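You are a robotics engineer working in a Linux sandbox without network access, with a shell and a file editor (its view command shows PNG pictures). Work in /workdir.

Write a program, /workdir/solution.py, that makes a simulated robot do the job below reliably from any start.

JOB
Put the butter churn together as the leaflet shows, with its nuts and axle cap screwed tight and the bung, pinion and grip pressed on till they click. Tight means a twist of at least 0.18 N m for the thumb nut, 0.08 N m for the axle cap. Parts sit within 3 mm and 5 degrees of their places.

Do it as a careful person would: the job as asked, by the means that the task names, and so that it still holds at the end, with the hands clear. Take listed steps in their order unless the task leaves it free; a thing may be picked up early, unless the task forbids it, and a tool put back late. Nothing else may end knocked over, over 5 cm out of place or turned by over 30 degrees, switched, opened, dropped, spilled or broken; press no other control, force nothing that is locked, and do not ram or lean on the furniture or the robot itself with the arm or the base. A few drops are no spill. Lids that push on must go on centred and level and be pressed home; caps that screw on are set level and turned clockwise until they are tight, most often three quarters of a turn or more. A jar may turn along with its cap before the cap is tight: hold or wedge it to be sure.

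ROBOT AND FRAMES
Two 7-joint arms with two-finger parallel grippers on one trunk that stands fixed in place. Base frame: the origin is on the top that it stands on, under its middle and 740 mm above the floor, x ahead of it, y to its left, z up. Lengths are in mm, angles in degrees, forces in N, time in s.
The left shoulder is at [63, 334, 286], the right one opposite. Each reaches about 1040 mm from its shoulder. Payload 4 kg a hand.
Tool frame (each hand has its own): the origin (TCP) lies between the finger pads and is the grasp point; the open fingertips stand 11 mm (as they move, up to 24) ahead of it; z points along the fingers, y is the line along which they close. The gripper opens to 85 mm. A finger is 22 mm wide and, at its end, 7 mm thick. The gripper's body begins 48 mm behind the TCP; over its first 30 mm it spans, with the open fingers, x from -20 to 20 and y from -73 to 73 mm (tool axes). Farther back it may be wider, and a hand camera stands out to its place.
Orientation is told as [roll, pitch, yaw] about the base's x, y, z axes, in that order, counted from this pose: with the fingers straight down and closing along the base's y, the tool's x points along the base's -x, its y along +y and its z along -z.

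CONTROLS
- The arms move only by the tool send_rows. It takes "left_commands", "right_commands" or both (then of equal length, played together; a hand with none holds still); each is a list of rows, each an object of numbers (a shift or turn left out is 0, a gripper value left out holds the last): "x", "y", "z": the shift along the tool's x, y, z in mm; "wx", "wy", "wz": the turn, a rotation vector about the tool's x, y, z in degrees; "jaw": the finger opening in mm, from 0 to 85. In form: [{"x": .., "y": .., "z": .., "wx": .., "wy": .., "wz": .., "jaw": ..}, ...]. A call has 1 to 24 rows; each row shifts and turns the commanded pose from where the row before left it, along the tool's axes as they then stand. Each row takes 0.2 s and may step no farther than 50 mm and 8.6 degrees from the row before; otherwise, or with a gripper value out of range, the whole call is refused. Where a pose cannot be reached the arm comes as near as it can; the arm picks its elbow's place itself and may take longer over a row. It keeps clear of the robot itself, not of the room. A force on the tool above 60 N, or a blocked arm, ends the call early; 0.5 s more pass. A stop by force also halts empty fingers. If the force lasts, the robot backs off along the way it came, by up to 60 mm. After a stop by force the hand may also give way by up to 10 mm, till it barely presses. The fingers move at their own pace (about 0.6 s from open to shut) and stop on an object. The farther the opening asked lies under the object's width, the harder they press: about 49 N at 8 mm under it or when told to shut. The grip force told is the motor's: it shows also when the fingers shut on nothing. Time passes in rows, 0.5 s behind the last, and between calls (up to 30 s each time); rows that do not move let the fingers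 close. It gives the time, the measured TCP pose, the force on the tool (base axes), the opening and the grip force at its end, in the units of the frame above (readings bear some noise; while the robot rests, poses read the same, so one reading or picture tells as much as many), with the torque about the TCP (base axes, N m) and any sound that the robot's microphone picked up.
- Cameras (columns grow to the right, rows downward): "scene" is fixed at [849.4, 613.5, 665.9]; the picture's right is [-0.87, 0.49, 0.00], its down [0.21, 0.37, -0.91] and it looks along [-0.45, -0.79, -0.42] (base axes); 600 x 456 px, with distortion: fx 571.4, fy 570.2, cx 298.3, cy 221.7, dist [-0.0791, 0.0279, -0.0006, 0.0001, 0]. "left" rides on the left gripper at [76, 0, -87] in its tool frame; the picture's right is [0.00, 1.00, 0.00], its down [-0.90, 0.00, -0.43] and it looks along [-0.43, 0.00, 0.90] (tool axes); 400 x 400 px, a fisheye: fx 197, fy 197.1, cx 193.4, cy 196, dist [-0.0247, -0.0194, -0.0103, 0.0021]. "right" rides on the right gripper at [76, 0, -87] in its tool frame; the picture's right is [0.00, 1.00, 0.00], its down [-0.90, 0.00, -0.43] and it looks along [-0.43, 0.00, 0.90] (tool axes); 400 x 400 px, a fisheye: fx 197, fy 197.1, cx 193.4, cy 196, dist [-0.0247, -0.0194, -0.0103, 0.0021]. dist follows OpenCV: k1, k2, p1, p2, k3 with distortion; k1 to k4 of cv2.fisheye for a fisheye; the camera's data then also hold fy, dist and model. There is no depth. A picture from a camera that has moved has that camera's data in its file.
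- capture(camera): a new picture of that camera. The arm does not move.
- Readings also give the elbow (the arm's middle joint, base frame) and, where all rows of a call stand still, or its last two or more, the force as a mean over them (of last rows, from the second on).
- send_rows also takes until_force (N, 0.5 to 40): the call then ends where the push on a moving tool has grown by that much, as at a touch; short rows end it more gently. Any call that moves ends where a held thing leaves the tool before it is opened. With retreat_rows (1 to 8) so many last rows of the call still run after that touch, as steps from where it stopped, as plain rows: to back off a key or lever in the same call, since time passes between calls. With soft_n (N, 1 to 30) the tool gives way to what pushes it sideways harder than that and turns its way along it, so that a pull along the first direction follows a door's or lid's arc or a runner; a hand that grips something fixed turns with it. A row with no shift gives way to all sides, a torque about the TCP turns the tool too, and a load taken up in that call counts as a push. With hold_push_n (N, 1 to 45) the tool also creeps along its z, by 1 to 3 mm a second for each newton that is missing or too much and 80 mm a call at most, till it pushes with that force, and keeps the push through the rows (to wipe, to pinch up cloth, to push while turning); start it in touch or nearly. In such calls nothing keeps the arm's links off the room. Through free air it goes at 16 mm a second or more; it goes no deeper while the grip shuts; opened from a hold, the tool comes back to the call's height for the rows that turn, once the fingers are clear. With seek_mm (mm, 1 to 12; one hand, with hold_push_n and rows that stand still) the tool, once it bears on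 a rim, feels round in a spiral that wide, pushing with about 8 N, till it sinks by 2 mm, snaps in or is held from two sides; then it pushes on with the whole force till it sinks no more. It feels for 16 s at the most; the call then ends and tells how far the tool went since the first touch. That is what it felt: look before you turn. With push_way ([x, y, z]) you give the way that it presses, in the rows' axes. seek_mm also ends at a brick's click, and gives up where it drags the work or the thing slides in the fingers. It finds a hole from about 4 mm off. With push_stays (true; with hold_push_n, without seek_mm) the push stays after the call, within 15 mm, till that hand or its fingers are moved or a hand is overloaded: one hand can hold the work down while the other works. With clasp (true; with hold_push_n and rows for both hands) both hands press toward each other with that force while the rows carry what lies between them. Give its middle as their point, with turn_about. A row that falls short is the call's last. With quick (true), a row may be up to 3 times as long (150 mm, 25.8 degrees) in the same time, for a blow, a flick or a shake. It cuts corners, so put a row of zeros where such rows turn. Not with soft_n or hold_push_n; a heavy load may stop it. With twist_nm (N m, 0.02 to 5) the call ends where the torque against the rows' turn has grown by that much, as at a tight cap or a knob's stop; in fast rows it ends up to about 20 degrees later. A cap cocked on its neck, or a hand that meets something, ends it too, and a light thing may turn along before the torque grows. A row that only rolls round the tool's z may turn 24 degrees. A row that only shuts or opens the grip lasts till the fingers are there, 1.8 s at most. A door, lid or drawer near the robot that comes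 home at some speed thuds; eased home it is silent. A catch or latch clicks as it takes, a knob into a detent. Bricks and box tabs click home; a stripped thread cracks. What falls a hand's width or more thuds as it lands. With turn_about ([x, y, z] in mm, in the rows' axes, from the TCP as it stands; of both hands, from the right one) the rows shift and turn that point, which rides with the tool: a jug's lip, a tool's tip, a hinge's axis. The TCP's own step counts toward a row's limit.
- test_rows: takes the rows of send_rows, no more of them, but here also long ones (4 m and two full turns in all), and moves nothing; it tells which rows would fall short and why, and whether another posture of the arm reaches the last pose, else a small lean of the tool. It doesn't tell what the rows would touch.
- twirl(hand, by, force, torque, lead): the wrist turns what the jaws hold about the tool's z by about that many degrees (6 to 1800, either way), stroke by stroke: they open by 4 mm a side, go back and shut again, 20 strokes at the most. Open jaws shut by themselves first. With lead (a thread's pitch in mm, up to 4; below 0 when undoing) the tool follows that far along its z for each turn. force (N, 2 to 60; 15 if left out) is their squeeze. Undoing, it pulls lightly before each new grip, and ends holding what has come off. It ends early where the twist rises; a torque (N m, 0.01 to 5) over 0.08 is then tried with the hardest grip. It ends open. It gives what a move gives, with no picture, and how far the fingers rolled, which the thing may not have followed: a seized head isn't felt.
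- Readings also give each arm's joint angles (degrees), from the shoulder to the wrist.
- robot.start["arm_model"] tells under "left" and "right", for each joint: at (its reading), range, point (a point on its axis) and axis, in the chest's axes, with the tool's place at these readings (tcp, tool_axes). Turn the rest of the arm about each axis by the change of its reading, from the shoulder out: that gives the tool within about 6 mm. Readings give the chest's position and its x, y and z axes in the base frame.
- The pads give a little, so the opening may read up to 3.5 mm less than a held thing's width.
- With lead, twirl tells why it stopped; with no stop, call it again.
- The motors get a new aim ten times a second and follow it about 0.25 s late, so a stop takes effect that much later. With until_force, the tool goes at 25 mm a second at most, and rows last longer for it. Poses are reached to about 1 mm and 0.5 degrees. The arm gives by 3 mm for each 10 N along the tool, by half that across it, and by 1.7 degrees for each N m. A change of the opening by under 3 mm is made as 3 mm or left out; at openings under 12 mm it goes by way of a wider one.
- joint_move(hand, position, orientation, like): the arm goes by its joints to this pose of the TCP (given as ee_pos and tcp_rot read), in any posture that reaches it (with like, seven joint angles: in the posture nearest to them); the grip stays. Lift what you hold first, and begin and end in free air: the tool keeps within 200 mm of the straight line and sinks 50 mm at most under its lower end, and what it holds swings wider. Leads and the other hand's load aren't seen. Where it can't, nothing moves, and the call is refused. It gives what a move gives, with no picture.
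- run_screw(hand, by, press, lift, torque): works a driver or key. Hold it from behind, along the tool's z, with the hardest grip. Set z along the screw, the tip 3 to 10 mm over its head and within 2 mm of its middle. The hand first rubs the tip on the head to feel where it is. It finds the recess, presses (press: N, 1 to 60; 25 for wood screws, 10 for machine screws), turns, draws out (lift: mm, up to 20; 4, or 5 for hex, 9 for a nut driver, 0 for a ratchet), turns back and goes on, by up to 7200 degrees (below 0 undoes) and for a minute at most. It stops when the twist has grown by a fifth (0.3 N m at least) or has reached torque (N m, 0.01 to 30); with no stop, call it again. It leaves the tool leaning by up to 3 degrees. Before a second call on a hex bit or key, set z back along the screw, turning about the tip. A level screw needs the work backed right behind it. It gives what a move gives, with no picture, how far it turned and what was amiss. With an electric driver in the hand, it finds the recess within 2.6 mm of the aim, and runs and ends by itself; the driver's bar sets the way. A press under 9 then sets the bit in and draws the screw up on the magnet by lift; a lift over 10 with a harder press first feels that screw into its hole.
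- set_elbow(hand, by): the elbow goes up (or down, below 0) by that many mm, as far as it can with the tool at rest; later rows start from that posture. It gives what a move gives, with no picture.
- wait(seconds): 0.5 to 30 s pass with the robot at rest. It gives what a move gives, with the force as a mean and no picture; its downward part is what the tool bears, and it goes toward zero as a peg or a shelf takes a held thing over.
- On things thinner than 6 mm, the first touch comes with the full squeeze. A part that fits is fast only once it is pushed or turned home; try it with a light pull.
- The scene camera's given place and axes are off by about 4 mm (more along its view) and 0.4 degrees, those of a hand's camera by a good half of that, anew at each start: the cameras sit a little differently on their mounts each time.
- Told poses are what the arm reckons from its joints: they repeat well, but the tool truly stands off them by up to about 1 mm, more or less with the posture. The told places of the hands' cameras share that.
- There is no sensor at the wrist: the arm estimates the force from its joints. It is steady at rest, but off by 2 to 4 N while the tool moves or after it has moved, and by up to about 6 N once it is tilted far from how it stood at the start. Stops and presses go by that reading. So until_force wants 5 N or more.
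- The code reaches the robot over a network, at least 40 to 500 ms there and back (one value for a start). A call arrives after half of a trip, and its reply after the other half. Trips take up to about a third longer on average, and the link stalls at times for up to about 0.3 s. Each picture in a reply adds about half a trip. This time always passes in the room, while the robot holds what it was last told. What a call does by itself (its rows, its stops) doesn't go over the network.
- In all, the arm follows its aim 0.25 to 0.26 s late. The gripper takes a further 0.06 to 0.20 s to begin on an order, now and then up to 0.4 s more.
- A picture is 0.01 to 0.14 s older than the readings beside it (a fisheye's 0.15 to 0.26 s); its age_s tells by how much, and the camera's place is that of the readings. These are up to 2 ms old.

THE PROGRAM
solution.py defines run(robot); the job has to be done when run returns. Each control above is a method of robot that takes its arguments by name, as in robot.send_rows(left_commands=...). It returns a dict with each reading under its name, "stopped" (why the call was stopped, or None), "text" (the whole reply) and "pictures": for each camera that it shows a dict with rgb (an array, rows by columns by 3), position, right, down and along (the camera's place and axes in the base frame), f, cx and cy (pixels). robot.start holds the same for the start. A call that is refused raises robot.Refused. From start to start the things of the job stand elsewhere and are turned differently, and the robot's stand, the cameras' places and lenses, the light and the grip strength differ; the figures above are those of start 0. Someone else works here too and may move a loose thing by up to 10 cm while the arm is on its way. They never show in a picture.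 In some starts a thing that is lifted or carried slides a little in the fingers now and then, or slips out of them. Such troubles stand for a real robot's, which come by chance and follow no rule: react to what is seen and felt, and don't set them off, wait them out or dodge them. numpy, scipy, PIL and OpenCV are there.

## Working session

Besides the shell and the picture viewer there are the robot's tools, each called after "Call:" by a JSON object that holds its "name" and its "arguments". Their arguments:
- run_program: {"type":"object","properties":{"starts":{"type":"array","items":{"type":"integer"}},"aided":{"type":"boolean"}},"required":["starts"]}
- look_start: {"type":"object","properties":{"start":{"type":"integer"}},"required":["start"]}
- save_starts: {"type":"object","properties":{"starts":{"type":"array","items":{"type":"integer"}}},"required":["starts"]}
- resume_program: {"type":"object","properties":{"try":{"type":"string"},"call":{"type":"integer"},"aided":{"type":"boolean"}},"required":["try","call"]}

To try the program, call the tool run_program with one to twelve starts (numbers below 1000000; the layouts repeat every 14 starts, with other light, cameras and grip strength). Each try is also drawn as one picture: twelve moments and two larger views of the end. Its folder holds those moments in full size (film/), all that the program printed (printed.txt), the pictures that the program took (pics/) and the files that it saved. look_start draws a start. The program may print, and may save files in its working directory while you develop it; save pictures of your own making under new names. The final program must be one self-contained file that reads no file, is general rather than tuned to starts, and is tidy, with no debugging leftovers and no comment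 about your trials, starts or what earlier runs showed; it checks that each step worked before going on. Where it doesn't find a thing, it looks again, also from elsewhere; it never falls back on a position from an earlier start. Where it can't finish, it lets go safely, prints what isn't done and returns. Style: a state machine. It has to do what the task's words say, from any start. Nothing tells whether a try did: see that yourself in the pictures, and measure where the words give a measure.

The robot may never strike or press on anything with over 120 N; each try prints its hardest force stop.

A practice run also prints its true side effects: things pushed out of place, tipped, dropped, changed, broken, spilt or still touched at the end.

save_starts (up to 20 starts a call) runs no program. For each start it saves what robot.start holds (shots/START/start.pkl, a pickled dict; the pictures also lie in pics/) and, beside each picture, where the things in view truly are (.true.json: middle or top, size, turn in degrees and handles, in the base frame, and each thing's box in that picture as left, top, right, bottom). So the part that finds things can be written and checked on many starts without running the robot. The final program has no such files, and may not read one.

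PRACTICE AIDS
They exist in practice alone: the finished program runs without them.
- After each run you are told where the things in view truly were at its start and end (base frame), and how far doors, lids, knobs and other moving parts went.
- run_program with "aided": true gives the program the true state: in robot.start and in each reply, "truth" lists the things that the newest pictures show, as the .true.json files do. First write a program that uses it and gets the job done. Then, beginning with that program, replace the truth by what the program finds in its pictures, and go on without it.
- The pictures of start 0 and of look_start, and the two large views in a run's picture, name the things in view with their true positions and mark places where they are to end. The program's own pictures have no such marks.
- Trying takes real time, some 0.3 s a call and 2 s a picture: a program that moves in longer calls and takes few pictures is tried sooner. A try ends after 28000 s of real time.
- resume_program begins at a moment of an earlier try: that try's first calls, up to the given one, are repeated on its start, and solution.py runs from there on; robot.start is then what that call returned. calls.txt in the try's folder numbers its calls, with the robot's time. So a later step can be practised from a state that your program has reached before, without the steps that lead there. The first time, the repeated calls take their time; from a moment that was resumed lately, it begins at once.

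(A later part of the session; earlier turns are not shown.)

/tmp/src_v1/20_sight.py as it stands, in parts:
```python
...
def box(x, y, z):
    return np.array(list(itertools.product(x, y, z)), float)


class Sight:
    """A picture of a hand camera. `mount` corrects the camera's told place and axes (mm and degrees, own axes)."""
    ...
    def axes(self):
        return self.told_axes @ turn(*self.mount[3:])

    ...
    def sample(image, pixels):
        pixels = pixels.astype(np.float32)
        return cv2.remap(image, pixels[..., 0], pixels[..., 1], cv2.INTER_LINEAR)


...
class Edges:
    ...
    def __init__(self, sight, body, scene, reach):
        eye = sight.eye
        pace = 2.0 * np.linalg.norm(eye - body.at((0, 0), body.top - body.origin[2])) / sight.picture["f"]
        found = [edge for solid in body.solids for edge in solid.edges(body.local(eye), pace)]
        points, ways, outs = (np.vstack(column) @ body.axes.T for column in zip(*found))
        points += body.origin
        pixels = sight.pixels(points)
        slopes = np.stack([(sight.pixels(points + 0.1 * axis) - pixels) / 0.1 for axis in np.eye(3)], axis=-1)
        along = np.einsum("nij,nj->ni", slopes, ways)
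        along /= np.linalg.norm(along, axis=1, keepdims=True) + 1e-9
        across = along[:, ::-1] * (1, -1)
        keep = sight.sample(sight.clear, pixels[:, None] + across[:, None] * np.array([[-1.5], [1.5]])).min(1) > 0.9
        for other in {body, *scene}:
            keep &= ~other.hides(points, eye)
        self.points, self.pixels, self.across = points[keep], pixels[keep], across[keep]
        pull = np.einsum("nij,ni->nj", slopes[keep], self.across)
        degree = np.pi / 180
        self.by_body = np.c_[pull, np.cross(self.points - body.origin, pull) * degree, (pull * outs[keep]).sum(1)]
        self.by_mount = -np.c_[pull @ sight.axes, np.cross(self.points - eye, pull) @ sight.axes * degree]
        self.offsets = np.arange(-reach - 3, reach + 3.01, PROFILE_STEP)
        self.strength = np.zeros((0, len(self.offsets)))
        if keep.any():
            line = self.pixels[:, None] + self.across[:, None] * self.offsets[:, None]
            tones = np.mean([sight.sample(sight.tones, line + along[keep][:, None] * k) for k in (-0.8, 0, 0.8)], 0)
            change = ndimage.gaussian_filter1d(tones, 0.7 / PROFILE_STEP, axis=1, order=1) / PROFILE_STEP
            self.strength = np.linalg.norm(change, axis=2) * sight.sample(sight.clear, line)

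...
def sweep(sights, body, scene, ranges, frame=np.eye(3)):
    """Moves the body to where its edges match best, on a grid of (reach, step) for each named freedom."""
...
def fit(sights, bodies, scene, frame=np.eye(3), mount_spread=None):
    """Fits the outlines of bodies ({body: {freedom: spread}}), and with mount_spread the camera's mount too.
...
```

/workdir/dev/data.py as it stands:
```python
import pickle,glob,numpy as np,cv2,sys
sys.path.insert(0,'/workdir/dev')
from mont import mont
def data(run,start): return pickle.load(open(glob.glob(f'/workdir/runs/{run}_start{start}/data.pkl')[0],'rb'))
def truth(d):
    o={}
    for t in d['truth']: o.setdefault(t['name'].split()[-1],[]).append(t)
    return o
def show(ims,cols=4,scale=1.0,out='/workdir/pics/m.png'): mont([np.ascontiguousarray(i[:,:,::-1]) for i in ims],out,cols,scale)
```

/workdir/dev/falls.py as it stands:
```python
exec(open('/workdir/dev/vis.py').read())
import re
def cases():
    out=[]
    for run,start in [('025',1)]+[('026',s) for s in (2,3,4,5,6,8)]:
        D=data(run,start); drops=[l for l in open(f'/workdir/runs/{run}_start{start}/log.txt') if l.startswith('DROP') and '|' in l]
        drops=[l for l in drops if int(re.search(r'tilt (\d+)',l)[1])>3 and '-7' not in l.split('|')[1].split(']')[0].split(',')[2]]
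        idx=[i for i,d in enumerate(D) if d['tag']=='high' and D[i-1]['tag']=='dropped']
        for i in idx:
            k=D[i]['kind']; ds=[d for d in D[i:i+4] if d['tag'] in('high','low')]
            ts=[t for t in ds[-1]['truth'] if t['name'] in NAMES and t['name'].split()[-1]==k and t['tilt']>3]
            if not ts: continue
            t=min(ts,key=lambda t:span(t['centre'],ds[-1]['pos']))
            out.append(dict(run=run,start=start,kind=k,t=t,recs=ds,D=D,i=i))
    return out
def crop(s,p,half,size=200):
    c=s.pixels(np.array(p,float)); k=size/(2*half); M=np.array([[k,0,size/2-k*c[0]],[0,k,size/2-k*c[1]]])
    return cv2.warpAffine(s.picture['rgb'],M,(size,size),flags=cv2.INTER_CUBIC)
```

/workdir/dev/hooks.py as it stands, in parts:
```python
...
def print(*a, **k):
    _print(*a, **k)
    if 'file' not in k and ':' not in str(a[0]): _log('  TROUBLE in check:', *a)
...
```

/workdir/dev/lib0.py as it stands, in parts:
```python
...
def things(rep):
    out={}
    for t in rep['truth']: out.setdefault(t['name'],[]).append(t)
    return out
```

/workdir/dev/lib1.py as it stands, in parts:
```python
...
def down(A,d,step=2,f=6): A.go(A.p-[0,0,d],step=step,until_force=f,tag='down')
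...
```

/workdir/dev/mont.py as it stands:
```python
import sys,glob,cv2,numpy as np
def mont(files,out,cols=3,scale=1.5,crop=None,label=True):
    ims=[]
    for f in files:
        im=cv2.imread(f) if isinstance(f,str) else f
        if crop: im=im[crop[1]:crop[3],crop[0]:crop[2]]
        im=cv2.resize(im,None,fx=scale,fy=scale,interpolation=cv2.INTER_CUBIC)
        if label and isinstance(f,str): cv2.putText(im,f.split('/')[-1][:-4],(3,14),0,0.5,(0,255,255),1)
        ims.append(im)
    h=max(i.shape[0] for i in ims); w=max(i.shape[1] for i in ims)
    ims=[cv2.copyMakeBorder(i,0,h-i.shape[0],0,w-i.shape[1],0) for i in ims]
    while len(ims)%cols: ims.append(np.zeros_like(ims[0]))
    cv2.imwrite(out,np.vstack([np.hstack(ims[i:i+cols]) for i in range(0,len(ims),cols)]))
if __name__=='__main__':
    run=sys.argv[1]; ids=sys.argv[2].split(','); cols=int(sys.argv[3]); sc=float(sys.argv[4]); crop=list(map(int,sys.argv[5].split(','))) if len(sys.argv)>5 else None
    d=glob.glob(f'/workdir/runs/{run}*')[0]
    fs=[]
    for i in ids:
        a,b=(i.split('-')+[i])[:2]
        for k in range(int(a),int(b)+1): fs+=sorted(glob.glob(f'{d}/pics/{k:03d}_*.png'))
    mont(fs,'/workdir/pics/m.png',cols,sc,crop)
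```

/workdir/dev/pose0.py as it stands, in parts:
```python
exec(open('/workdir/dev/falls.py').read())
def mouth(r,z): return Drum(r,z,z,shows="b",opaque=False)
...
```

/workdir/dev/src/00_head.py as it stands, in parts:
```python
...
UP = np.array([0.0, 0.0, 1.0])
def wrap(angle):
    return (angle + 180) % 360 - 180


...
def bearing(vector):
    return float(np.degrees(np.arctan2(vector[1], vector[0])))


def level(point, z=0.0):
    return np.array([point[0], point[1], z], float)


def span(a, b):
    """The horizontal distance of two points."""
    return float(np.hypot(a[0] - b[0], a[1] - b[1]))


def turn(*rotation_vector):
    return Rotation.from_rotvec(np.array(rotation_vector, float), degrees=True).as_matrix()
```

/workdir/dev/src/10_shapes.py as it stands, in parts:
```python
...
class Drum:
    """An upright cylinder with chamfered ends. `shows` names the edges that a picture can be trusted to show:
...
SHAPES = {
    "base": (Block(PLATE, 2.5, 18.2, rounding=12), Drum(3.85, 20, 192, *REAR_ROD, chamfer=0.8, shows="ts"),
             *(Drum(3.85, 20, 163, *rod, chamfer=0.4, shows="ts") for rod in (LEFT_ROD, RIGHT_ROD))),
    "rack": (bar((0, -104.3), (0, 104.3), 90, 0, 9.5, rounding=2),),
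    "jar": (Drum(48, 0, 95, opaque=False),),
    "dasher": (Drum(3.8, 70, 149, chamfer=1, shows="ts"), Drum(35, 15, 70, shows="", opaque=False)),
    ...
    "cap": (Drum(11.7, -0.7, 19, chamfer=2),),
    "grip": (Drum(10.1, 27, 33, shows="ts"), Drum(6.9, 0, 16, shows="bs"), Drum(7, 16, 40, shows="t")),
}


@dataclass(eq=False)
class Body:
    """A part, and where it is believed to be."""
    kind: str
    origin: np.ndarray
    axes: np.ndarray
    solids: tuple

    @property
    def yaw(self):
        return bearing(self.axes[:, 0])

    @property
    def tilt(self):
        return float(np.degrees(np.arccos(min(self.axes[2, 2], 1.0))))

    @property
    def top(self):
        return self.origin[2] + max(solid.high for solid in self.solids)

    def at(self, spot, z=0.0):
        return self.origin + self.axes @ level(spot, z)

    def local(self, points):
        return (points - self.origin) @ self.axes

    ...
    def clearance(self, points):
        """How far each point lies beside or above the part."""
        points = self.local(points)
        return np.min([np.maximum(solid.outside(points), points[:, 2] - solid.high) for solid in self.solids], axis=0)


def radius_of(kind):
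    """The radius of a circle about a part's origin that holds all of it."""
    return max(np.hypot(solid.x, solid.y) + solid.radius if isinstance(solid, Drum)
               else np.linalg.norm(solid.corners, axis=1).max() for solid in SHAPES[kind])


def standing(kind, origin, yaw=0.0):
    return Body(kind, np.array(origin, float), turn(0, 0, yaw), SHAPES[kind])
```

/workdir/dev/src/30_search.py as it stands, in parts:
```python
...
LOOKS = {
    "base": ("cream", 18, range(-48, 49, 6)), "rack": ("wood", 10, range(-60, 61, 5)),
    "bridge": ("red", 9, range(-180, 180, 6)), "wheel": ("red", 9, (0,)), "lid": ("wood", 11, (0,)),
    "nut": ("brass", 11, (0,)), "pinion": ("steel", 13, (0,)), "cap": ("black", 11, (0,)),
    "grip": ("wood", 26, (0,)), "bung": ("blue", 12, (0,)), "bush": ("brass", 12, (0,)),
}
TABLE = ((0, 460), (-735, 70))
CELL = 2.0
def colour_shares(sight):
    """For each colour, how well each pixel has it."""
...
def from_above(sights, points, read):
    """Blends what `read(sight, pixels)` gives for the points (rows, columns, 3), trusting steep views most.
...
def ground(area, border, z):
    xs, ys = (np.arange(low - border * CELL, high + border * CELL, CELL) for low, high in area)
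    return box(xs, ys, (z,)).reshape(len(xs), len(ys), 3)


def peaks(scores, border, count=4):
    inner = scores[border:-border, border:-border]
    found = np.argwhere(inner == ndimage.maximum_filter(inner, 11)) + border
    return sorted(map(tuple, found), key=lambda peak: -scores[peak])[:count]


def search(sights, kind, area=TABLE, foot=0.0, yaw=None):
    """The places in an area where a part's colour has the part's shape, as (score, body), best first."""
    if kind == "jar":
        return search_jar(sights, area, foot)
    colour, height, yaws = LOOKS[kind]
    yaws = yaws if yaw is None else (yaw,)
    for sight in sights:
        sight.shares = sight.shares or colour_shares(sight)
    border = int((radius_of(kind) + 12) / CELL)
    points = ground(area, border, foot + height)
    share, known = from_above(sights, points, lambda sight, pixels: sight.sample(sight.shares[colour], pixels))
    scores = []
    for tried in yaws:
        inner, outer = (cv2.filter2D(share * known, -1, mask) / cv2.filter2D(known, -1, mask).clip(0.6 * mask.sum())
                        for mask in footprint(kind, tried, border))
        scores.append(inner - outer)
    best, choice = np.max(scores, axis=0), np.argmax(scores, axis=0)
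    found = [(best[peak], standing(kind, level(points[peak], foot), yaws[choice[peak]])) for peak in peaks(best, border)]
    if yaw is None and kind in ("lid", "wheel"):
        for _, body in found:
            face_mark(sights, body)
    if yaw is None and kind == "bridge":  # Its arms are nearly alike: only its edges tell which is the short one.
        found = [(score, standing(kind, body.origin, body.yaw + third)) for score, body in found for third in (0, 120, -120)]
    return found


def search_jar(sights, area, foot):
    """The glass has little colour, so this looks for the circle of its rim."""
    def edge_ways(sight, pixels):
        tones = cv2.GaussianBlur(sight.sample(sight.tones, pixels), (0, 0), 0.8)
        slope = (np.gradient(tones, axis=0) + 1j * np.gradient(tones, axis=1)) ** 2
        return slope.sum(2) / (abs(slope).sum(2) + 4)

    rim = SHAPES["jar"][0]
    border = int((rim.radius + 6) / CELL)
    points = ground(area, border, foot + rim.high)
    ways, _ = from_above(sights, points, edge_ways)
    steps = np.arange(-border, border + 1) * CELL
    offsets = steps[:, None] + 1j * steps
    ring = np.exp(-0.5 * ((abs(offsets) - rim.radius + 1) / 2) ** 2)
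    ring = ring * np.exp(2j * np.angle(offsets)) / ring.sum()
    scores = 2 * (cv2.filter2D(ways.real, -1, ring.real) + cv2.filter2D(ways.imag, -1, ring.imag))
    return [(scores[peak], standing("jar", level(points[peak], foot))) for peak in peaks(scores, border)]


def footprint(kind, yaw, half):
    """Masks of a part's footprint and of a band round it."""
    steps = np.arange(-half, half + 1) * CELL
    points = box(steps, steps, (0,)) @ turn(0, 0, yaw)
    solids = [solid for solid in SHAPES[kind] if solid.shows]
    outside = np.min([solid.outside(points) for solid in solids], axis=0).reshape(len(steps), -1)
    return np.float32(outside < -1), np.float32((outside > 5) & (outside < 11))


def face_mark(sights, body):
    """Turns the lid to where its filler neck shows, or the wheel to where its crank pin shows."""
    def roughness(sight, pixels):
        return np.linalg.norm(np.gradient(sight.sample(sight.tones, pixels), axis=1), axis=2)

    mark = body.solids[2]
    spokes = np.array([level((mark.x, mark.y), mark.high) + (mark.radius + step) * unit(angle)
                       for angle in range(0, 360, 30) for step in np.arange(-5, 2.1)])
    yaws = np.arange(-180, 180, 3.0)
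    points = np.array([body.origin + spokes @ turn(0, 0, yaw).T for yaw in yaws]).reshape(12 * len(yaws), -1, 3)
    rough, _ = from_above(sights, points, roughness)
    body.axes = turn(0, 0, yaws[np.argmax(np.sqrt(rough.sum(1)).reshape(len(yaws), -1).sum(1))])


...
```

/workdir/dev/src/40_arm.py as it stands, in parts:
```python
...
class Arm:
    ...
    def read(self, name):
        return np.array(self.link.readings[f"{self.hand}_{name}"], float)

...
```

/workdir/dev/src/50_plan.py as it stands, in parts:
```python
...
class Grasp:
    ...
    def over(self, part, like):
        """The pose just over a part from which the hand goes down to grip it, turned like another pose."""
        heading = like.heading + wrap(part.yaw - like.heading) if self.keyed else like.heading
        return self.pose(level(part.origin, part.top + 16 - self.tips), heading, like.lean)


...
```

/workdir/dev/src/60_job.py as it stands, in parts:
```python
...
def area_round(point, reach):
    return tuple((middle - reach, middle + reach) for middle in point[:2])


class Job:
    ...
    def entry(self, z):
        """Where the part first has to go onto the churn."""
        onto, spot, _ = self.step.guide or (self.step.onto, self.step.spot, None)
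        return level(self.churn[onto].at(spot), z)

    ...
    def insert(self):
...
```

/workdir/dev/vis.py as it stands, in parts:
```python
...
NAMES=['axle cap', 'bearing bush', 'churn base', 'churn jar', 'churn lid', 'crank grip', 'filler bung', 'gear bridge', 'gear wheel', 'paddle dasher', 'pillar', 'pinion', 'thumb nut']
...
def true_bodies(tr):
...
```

View /workdir/pics/m.png

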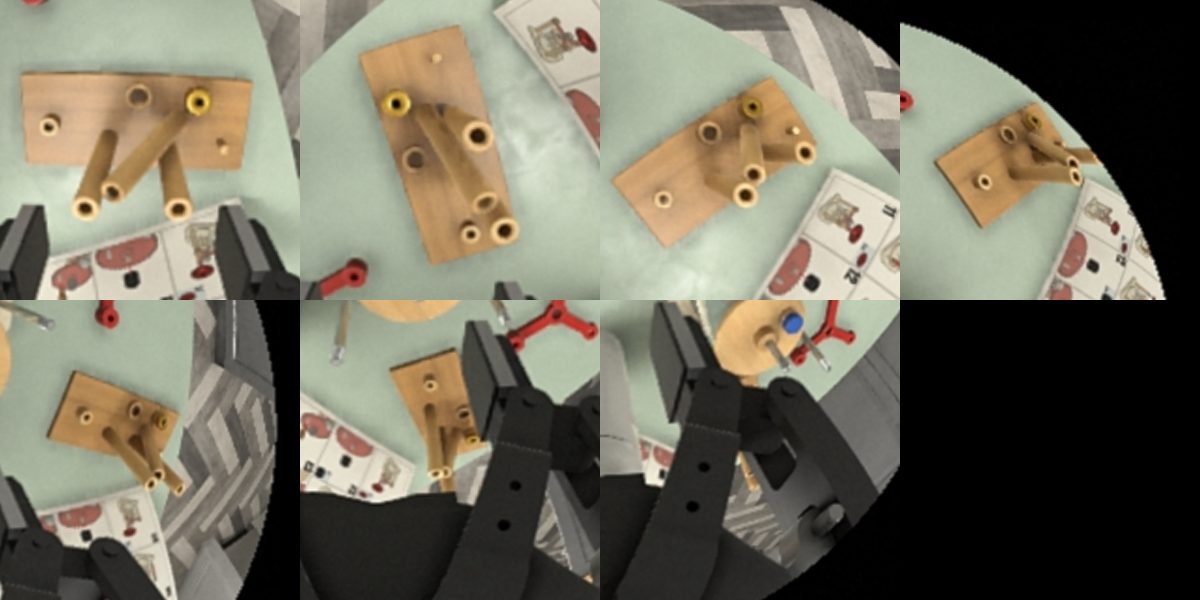

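```bash
cd /workdir && cp -r dev/src dev/src_ctx5 && cat > /tmp/e.py <<'E'
import sys; sys.path.insert(0,'/workdir/dev'); from sub import sub
# ---- shapes
sub('10_shapes.py','''    "grip": (Drum(10.1, 27, 33, shows="ts"), Drum(6.9, 0, 16, shows="bs"), Drum(7, 16, 40, shows="t")),
}
''','''    "grip": (Drum(10.1, 27, 33, shows="ts"), Drum(6.9, 0, 16, shows="bs"), Drum(7, 16, 40, shows="t")),
}

# The parts that can fall over, as they look from any side (the widest drum first), and the tilts at which they lie.
HOLLOW = Drum(4.2, 0, 0, shows="b", opaque=False)
WHOLE = {
    "bung": (Drum(10.3, 9, 17), Drum(7.2, 3, 9, shows="s"), Drum(5.8, 0, 3, shows="b")),
    "pillar": (Drum(8.85, 0, 120, bore=4.4), HOLLOW),
    "bush": (Drum(10.9, 12.5, 18, bore=3.9), Drum(7.3, 1, 12.5, shows="bs"), HOLLOW),
    "nut": (Drum(13.6, 4, 14, bore=4.1), Drum(8, 0, 4, shows="bs"), HOLLOW),
    "pinion": (Drum(16.5, 0, 10), Drum(9.7, 10, 23, shows="tfs"), HOLLOW),
    "cap": (Drum(11.7, 0, 18), HOLLOW),
    "grip": (Drum(10.1, 25, 35, shows="s"), Drum(6.9, 0, 16, shows="bs"), Drum(7, 16, 40, shows="t")),
}
TILTS = {"bung": (62, 90, 180), "pillar": (90,), "bush": (68, 90, 180), "nut": (90, 180), "pinion": (90, 123, 180),
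         "cap": (90, 180), "grip": (83, 180)}
''')
sub('10_shapes.py','''        return bearing(self.axes[:, 0])

    @property
    def tilt(self):
        return float(np.degrees(np.arccos(min(self.axes[2, 2], 1.0))))

    @property
    def top(self):
        return self.origin[2] + max(solid.high for solid in self.solids)
''','''        return wrap(bearing(self.axes[:, 1]) - 90)

    @property
    def tilt(self):
        return float(np.degrees(np.arccos(np.clip(self.axes[2, 2], -1, 1))))

    @property
    def length(self):
        return max(solid.high for solid in self.solids)

    @property
    def top(self):
        return self.origin[2] + self.length

    @property
    def middle(self):
        return self.at((0, 0), self.length / 2)
''')
sub('10_shapes.py','''    return Body(kind, np.array(origin, float), turn(0, 0, yaw), SHAPES[kind])
''','''    return Body(kind, np.array(origin, float), turn(0, 0, yaw), SHAPES[kind])


def resting(kind, support, tilt, yaw):
    """A part that rests with its middle over a point, tipped toward its yaw."""
    body = Body(kind, np.zeros(3), turn(0, 0, yaw) @ turn(0, tilt, 0), WHOLE[kind])
    lowest = min(body.at((x, 0), z)[2] for drum in body.solids for x in (-drum.radius, drum.radius) for z in (drum.low, drum.high))
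    body.origin = support - level(body.middle, lowest)
    return body
''')
sub('20_sight.py','body.at((0, 0), body.top - body.origin[2])','body.at((0, 0), body.length)')
# ---- search
sub('30_search.py','''    "grip": ("wood", 26, (0,)), "bung": ("blue", 12, (0,)), "bush": ("brass", 12, (0,)),
''','''    "grip": ("wood", 26, (0,)), "bung": ("blue", 12, (0,)), "bush": ("brass", 12, (0,)), "pillar": ("wood", 115, (0,)),
''')
sub('30_search.py','''    colour, height, yaws = LOOKS[kind]
    yaws = yaws if yaw is None else (yaw,)
    for sight in sights:
        sight.shares = sight.shares or colour_shares(sight)
    border = int((radius_of(kind) + 12) / CELL)
    points = ground(area, border, foot + height)
    share, known = from_above(sights, points, lambda sight, pixels: sight.sample(sight.shares[colour], pixels))
    scores = []
    for tried in yaws:
        inner, outer = (cv2.filter2D(share * known, -1, mask) / cv2.filter2D(known, -1, mask).clip(0.6 * mask.sum())
                        for mask in footprint(kind, tried, border))
        scores.append(inner - outer)
    best''','''    colour, height, yaws = LOOKS[kind]
    yaws = yaws if yaw is None else (yaw,)
    border = int((radius_of(kind) + 12) / CELL)
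    points = ground(area, border, foot + height)
    footprints = [footprint(standing(kind, np.zeros(3), tried), border) for tried in yaws]
    scores = [inner - outer for inner, outer in colour_maps(sights, colour, points, footprints)]
    best''')
sub('30_search.py','''def search(sights, kind, area=TABLE''','''def footprint(body, half):
    """How far each cell round the origin lies outside the shadow that a body casts straight down."""
    steps = np.arange(-half, half + 1) * CELL
    points = body.local(box(steps, steps, (body.middle[2],)))
    outside = [np.maximum(solid.outside(points), np.maximum(solid.low - points[:, 2], points[:, 2] - solid.high))
               if 45 < body.tilt < 135 else solid.outside(points) for solid in body.solids if solid.shows]
    return np.min(outside, axis=0).reshape(len(steps), -1)


def colour_maps(sights, colour, points, footprints):
    """For each footprint laid on each of the points, the share of a colour in it and in a band round it."""
    for sight in sights:
        sight.shares = sight.shares or colour_shares(sight)
    share, known = from_above(sights, points, lambda sight, pixels: sight.sample(sight.shares[colour], pixels))
    return [[cv2.filter2D(share * known, -1, mask) / cv2.filter2D(known, -1, mask).clip(0.6 * mask.sum())
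             for mask in (np.float32(outside < -1), np.float32((outside > 5) & (outside < 11)))] for outside in footprints]


def outline_maps(sights, points, footprints):
    """For each footprint laid on each of the points, how well the edges in the pictures run along its outline."""
    def edge_ways(sight, pixels):
        slope = doubled_slope(cv2.GaussianBlur(sight.sample(sight.tones, pixels), (0, 0), 0.8))
        return slope.sum(2) / (abs(slope).sum(2) + 4)

    def doubled_slope(image):
        return (np.gradient(image, axis=0) + 1j * np.gradient(image, axis=1)) ** 2

    ways, _ = from_above(sights, points, edge_ways)
    rims = [doubled_slope(outside) * np.exp(-0.5 * ((outside + 1) / 2) ** 2) for outside in footprints]
    return [(cv2.filter2D(ways.real, -1, rim.real) + cv2.filter2D(ways.imag, -1, rim.imag)) / abs(rim).sum() for rim in rims]


def search(sights, kind, area=TABLE''')
s=open('/workdir/dev/src/30_search.py').read()
a=s.index('def search_jar'); b=s.index('def face_mark')
s=s[:a]+'''def search_jar(sights, area, foot):
    """The glass has little colour, so this looks for the circle of its rim."""
    jar = standing("jar", np.zeros(3))
    border = int((radius_of("jar") + 6) / CELL)
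    points = ground(area, border, foot + jar.top)
    scores = 2 * outline_maps(sights, points, [footprint(jar, border)])[0]
    return [(scores[peak], standing("jar", level(points[peak], foot))) for peak in peaks(scores, border)]


def search_fallen(sights, kind, area, support):
    """Like search, for a part that may have fallen over. `support` gives the point on which it rests at a place."""
    colour, height, _ = LOOKS[kind]
    border = int((resting(kind, np.zeros(3), 0, 0).length / 2 + 24) / CELL)
    found = []
    for tilt, yaws in ((0, (0,)), (90, range(0, 180, 5) if kind == "pillar" else range(0, 360, 30))):
        points = ground(area, border, 12 if tilt else height)
        footprints = [footprint(resting(kind, np.zeros(3), tilt, yaw), border) for yaw in yaws]
        colours = colour_maps(sights, colour, points, footprints)
        scores = [inner - outer for inner, outer in colours]
        if kind == "pillar":  # It may be on the rack, which has its colour.
            scores = [inner * outline for (inner, _), outline in zip(colours, outline_maps(sights, points, footprints))]
        best, choice = np.max(scores, axis=0), np.argmax(scores, axis=0)
        found += [(best[peak], resting(kind, support(points[peak]), tilt, yaws[choice[peak]])) for peak in peaks(best, border, 8)]
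    return sorted(found, key=lambda entry: -entry[0])


'''+s[b:]+'''

def measure_fallen(sights, body, scene, support):
    """Finds out which way up a part rests near where the search saw it. Returns the share of its edges that the
    pictures show, and the part. A pillar may lie across other things."""
    kind, tried = body.kind, []
    attitudes = [(tilt, yaw) for tilt in (0, *TILTS[kind]) for yaw in (range(0, 360, 20) if tilt % 180 else (0,))]
    for body in [body] if kind == "pillar" else [resting(kind, support(body.middle), *attitude) for attitude in attitudes]:
        ranges, frame = {"x": (6, 0.75), "y": (6, 0.75)}, turn(0, 0, body.yaw)
        spreads = {"x": 2, "y": 2, "swell": 0.2, **({"yaw": 8} if 1 < body.tilt < 179 else {})}
        if kind == "pillar" and body.tilt:
            body.origin = body.origin + 6 * UP
            ranges = {"x": (9, 3), "y": (9, 1.5), "z": (18, 3), "pitch": (12, 2), "yaw": (6, 1.5)}
            spreads.update(x=4, z=4, pitch=3)
        sweep(sights, body, scene, ranges, frame)
        shown, count = fit(sights, {body: spreads}, scene, frame)[0]
        tried.append(((shown - 0.3) * count, shown if count >= 24 else 0.0, body))
    return max(tried, key=lambda entry: entry[0])[1:]
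'''
open('/workdir/dev/src/30_search.py','w').write(s)
E
python3 /tmp/e.py
cat > /tmp/a.py <<'E'
exec(open('/workdir/dev/falls.py').read())
import time
for run,st in [('024',0),('025',1)]+[('026',s) for s in (2,3,4,6,8)]:
    D=data(run,st); R=[d for d in D if d['tag']=='round']; S=[sight(d,d['mount']) for d in R]
    T={(t['name'],*t['centre']):t for d in R for t in d['truth'] if t['name'] in NAMES}.values()
    known=[Body(k,o,a,SHAPES[k]) for k,o,a in D[6]['scene'] if k in('base','jar','rack')]+[b for b in true_bodies([t for t in T if t['tilt']<3]) if b.kind!='rack']
    rack=[b for b in known if b.kind=='rack'][0]
    support=lambda p: level(p,10.5 if rack.clearance(level(p)[None])[0]<0 else 0)
    for t in T:
        k=t['name'].split()[-1]
        if k in TILTS and (t['tilt']>3 or k=='pillar' and t['centre'][2]<65) and t['centre'][2]>0:
            t0=time.time(); sc=[b for b in known if span(b.origin,t['centre'])>3]
            F=search_fallen(S,k,TABLE,support); others=[u for u in T if u is not t and u['name']==t['name'] and u['tilt']>3]
            F=[f for f in F if f[0]>0.3 and all(b.clearance((support(f[1].middle)+14*UP)[None])[0]>4 for b in sc) and all(span(f[1].middle,u['centre'])>70 for u in others)]
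            F=[(s,*measure_fallen(S,b,sc,support)) for s,b in F[:8]]; F.sort(key=lambda f:-f[0]-2*f[1])
            good=[f for f in F if span(f[2].middle,t['centre'])<12]; bad=[f for f in F if span(f[2].middle,t['centre'])>30]
            d=lambda f: f"{f[0]:.2f}+{f[1]:.2f} t{f[2].tilt:.0f} e{f[2].middle-t['centre']}" if f is not None and span(f[2].middle,t['centre'])<12 else f"{f[0]:.2f}+{f[1]:.2f} t{f[2].tilt:.0f} at {f[2].middle.round()}"
            print(f"{st} {k} {t['tilt']} z{t['centre'][2]}:", d(good[0]) if good else 'none','  vs ',d(bad[0]) if bad else '', '!!' if not good or F[0] is not good[0] else '', f'{time.time()-t0:.0f}s',flush=True)
E
time python3 /tmp/a.py
```

```text
0 pinion 180 z12.0: 0.82+0.46 t180 e[ 0.1   0.07 -0.5 ]   vs  0.59+0.41 t90 at [364.  65.  16.]  17s
0 cap 90 z12.0: 0.67+0.68 t90 e[-0.11  0.28 -0.3 ]   vs  0.35+0.35 t90 at [18. 37. 12.]  5s
0 grip 84 z9.0: 0.87+0.68 t83 e[-0.4   1.87  0.42]   vs  0.56+0.60 t83 at [344. -10.   9.]  7s
1 pillar 90 z9.0: 0.79+0.75 t92 e[0.15 0.67 4.45]   vs  0.30+0.73 t84 at [  24. -658.   11.]  4s
1 pillar 0 z60.0: 0.42+0.70 t0 e[-0.65  0.04  0.  ]   vs  0.30+0.73 t84 at [  24. -658.   11.]  5s
1 bush 180 z19.0: 0.51+0.58 t90 e[1.72 2.47 2.4 ]   vs    4s
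2 pillar 90 z19.0: 0.68+0.73 t89 e[-1.98 -1.17 -3.3 ]   vs  0.41+0.61 t81 at [332.  39.  15.]  5s
2 pillar 101 z20.0: 0.33+0.23 t0 e[10.21 -5.59 40.  ]   vs  0.41+0.61 t81 at [332.  39.  15.] !! 5s
2 nut 180 z7.0: 0.91+0.64 t180 e[0.1  0.34 0.  ]   vs    3s
3 bush 180 z19.0: 0.68+0.66 t180 e[ 1.5  -0.52  0.5 ]   vs  0.95+0.50 t90 at [ 325. -384.   11.]  8s
3 bung 180 z9.0: 0.97+0.72 t180 e[ 0.74 -0.19 -0.5 ]   vs    4s
3 nut 180 z7.0: 0.91+0.69 t180 e[ 0.75 -0.59  0.  ]   vs  0.63+0.57 t180 at [  46. -631.   18.]  4s
3 cap 180 z10.0: 0.81+0.83 t180 e[ 0.26 -0.47 -1.  ]   vs  0.34+0.49 t90 at [23. 33. 12.]  4s
3 grip 82 z9.0: 0.88+0.81 t83 e[0.61 0.39 0.42]   vs  0.53+0.72 t83 at [367.  -2.   9.]  7s
4 pillar 90 z9.0: 0.82+0.78 t91 e[-1.01 -1.37  1.16]   vs  0.37+0.77 t94 at [  45. -632.    4.]  5s
4 bush 68 z9.0: 0.67+0.55 t68 e[-1.16 -0.89  0.77]   vs    4s
4 bung 180 z19.0: 0.58+0.61 t180 e[-0.42 -1.87  0.  ]   vs    4s
4 pinion 123 z14.0: 0.59+0.48 t90 e[-0.22 -1.57  2.5 ]   vs  0.59+0.43 t90 at [364.  63.  16.]  14s
4 cap 180 z10.0: 0.72+0.72 t180 e[ 0.78 -1.2  -1.  ]   vs  0.32+0.50 t90 at [18. 37. 12.]  4s
4 grip 84 z9.0: 0.86+0.75 t83 e[-0.51 -1.25  0.42]   vs  0.71+0.59 t83 at [ 273. -570.    9.]  7s
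6 pillar 90 z9.0: 0.81+0.81 t90 e[-0.2  -0.84  0.3 ]   vs  0.43+0.65 t81 at [333.  41.  13.]  4s
6 bush 180 z9.0: 0.87+0.69 t180 e[-0.33 -1.6   0.  ]   vs    4s
6 bung 90 z10.0: 0.97+0.65 t90 e[-0.46 -1.01  0.3 ]   vs    4s
6 pinion 123 z14.0: 0.53+0.51 t123 e[-0.53  0.17  0.4 ]   vs  0.57+0.47 t90 at [364.  65.  16.]  17s
6 grip 84 z9.0: 0.90+0.77 t83 e[ 0.34 -0.31  0.42]   vs  0.76+0.53 t83 at [ 257. -612.    9.]  8s
8 pillar 95 z24.0: 0.61+0.89 t94 e[-0.1  -1.26  0.66]   vs  0.33+0.88 t91 at [ 117. -617.    5.]  4s
8 pillar 0 z60.0: 0.44+0.83 t0 e[-0.46 -1.25  0.  ]   vs  0.33+0.88 t91 at [ 117. -617.    5.]  4s
8 bush 90 z10.0: 0.79+0.62 t90 e[ 0.17 -2.91  0.9 ]   vs    5s
8 bung 62 z9.0: 0.73+0.61 t62 e[-1.91 -0.39  0.11]   vs    4s
8 grip 82 z9.0: 0.89+0.82 t83 e[ 0.78 -0.03  0.42]   vs  0.66+0.68 t83 at [ 336. -577.    9.]  8s
real	3m4.208s
user	3m7.275s
sys	0m5.008s
```

```bash
cd /workdir && cat > /tmp/a.py <<'E'
exec(open('/workdir/dev/falls.py').read())
for c in sorted([c for c in cases() if c['kind'] in TILTS],key=lambda c:c['kind']):
    t=c['t']; k=c['kind']; S=[sight(d,d['mount']) for d in c['recs'][2:]]
    sc=[Body(q,o,a,SHAPES[q]) for q,o,a in c['recs'][0]['scene']]; rack=[b for b in sc if b.kind=='rack'][0]
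    support=lambda p: level(p,10.5 if rack.clearance(level(p)[None])[0]<0 else 0)
    F=search_fallen(S,k,area_round(t['centre'],16) if 0 else tuple((m-16,m+16) for m in t['centre'][:2]),support)
    R=[(s,*measure_fallen(S,b,sc,support)) for s,b in F[:2]]
    print(c['start'],k,t['tilt'],t['centre'][2],*[f"| {s:.2f}+{sh:.2f} t{b.tilt:.1f} y{b.yaw:.0f} e{b.middle-t['centre']}" for s,sh,b in R])
E
python3 /tmp/a.py; cat > /tmp/b.py <<'E'
import glob,sys
src=sys.argv[1]
sys.path.insert(0,'/workdir/dev')
from data import data
for _f in sorted(glob.glob(f'/workdir/dev/{src}/[0-3]*.py')): exec(compile(open(_f).read(),_f,'exec'))
D=data('022',27); S=[Sight(d['pic'],d['pos'],d['rot'],d['w'],D[8]['mount']) for d in D[:6]]
for k in ('jar','base','bridge','grip','rack'): print(k,[(round(float(s),3),b.origin[:2].tolist(),round(b.yaw)) for s,b in search(S,k)][:2])
E
python3 /tmp/b.py src; python3 /tmp/b.py src_ctx5
```

```text
3 bung 180 9.0 | 0.97+0.57 t180.0 y0 e[-0.32  0.56 -0.5 ] | 0.97+0.57 t180.0 y0 e[-0.33  0.56 -0.5 ]
4 bung 180 19.0 | 0.97+0.62 t180.0 y0 e[-0.91  0.06  0.  ] | 0.95+0.61 t180.0 y0 e[-0.91  0.06  0.  ]
6 bung 90 10.0 | 0.98+0.54 t90.0 y39 e[-0.78 -0.01  0.3 ] | 0.97+0.54 t90.0 y39 e[-0.77  0.02  0.3 ]
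8 bung 62 10.0 | 0.98+0.58 t62.0 y30 e[-2.35 -1.01 -0.89] | 0.97+0.58 t62.0 y30 e[-2.35 -1.01 -0.89]
1 bush 180 19.0 | 0.84+0.67 t180.0 y0 e[-0.6   0.58  0.5 ] | 0.84+0.67 t180.0 y0 e[-0.6   0.58  0.5 ]
3 bush 180 19.0 | 0.78+0.62 t180.0 y0 e[ 0.18 -0.41  0.5 ] | 0.75+0.63 t180.0 y0 e[ 0.18 -0.43  0.5 ]
4 bush 68 9.0 | 0.98+0.64 t68.0 y-71 e[-0.58  0.47  0.77] | 0.98+0.64 t68.0 y-71 e[-0.58  0.47  0.77]
6 bush 180 9.0 | 0.93+0.60 t180.0 y0 e[-1.8  -0.16  0.  ] | 0.92+0.60 t180.0 y0 e[-1.81 -0.17  0.  ]
8 bush 90 10.0 | 0.94+0.51 t90.0 y-57 e[-1.44 -0.11  0.9 ] | 0.89+0.51 t90.0 y-57 e[-1.44 -0.11  0.9 ]
3 cap 180 10.0 | 0.80+0.61 t180.0 y0 e[-0.83 -0.99 -1.  ] | 0.79+0.61 t180.0 y0 e[-0.83 -0.99 -1.  ]
4 cap 180 10.0 | 0.75+0.51 t180.0 y0 e[-0.59 -0.85 -1.  ] | 0.74+0.51 t180.0 y0 e[-0.59 -0.85 -1.  ]
3 grip 82 9.0 | 0.89+0.79 t83.0 y-149 e[ 0.15 -0.06  0.42] | 0.52+0.79 t83.0 y-149 e[ 0.15 -0.06  0.42]
4 grip 84 9.0 | 0.86+0.72 t83.0 y-49 e[-0.58 -0.57  0.42] | 0.64+0.40 t83.0 y129 e[2.22 0.75 0.42]
6 grip 84 9.0 | 0.88+0.70 t83.0 y92 e[-0.34 -1.21  0.42] | 0.66+0.38 t83.0 y-75 e[ 1.32 -0.44  0.42]
8 grip 82 9.0 | 0.88+0.77 t83.0 y-99 e[ 0.54 -0.24  0.42] | 0.58+0.77 t83.0 y-99 e[ 0.55 -0.24  0.42]
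2 nut 180 7.0 | 0.96+0.60 t180.0 y0 e[-0.91  0.61  0.  ] | 0.91+0.60 t180.0 y0 e[-0.91  0.61  0.  ]
3 nut 180 7.0 | 0.95+0.70 t180.0 y0 e[ 0.32 -0.3   0.  ] | 0.91+0.70 t180.0 y0 e[ 0.32 -0.3   0.  ]
1 pillar 90 9.0 | 0.78+0.79 t90.2 y161 e[-0.23  0.49  0.21] | 0.03+0.19 t0.0 y0 e[17.61 -5.17 51.  ]
2 pillar 90 19.0 | 0.66+0.78 t90.2 y53 e[-0.35  0.3   0.52] | 0.15+0.17 t0.0 y0 e[16.58 -4.05 51.5 ]
2 pillar 101 20.0 | 0.58+0.84 t79.4 y82 e[-0.01  1.5   2.15] | 0.14+0.24 t0.0 y0 e[-17.3   -9.28  40.  ]
4 pillar 90 9.0 | 0.78+0.79 t89.3 y14 e[-0.42 -0.49  0.49] | 0.09+0.17 t0.0 y0 e[14.18 -8.11 51.  ]
6 pillar 90 9.0 | 0.76+0.80 t88.0 y32 e[-1.52  0.71 -2.24] | 0.03+0.18 t0.0 y0 e[ 15.72 -17.3   51.  ]
8 pillar 95 24.0 | 0.58+0.91 t95.0 y4 e[-0.39 -0.57  1.28] | 0.21+0.12 t0.0 y0 e[ 9.47 13.44 36.  ]
4 pinion 123 14.0 | 0.55+0.42 t123.0 y-18 e[-0.72  0.42  0.4 ] | 0.44+0.42 t123.0 y-18 e[-0.73  0.42  0.4 ]
6 pinion 123 14.0 | 0.48+0.36 t123.0 y-102 e[ 0.42 -0.62  0.4 ] | 0.38+0.36 t123.0 y-102 e[ 0.45 -0.64  0.4 ]
jar [(1.175, [104.0, -201.0], 0), (0.924, [254.0, -99.0], 0)]
base [(0.622, [228.0, -387.0], -6), (0.393, [204.0, -421.0], 48)]
bridge [(0.9, [276.0, -593.0], 6), (0.9, [276.0, -593.0], 126)]
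grip [(0.797, [386.0, -173.0], 0), (0.51, [332.0, -15.0], 0)]
rack [(0.532, [80.0, -619.0], 10), (0.373, [350.0, 69.0], -10)]
jar [(1.175, [104.0, -201.0], 0), (0.924, [254.0, -99.0], 0)]
base [(0.622, [228.0, -387.0], -6), (0.393, [204.0, -421.0], 48)]
bridge [(0.9, [276.0, -593.0], 6), (0.9, [276.0, -593.0], 126)]
grip [(0.797, [386.0, -173.0], 0), (0.51, [332.0, -15.0], 0)]
rack [(0.532, [80.0, -619.0], 10), (0.373, [350.0, 69.0], -10)]
```

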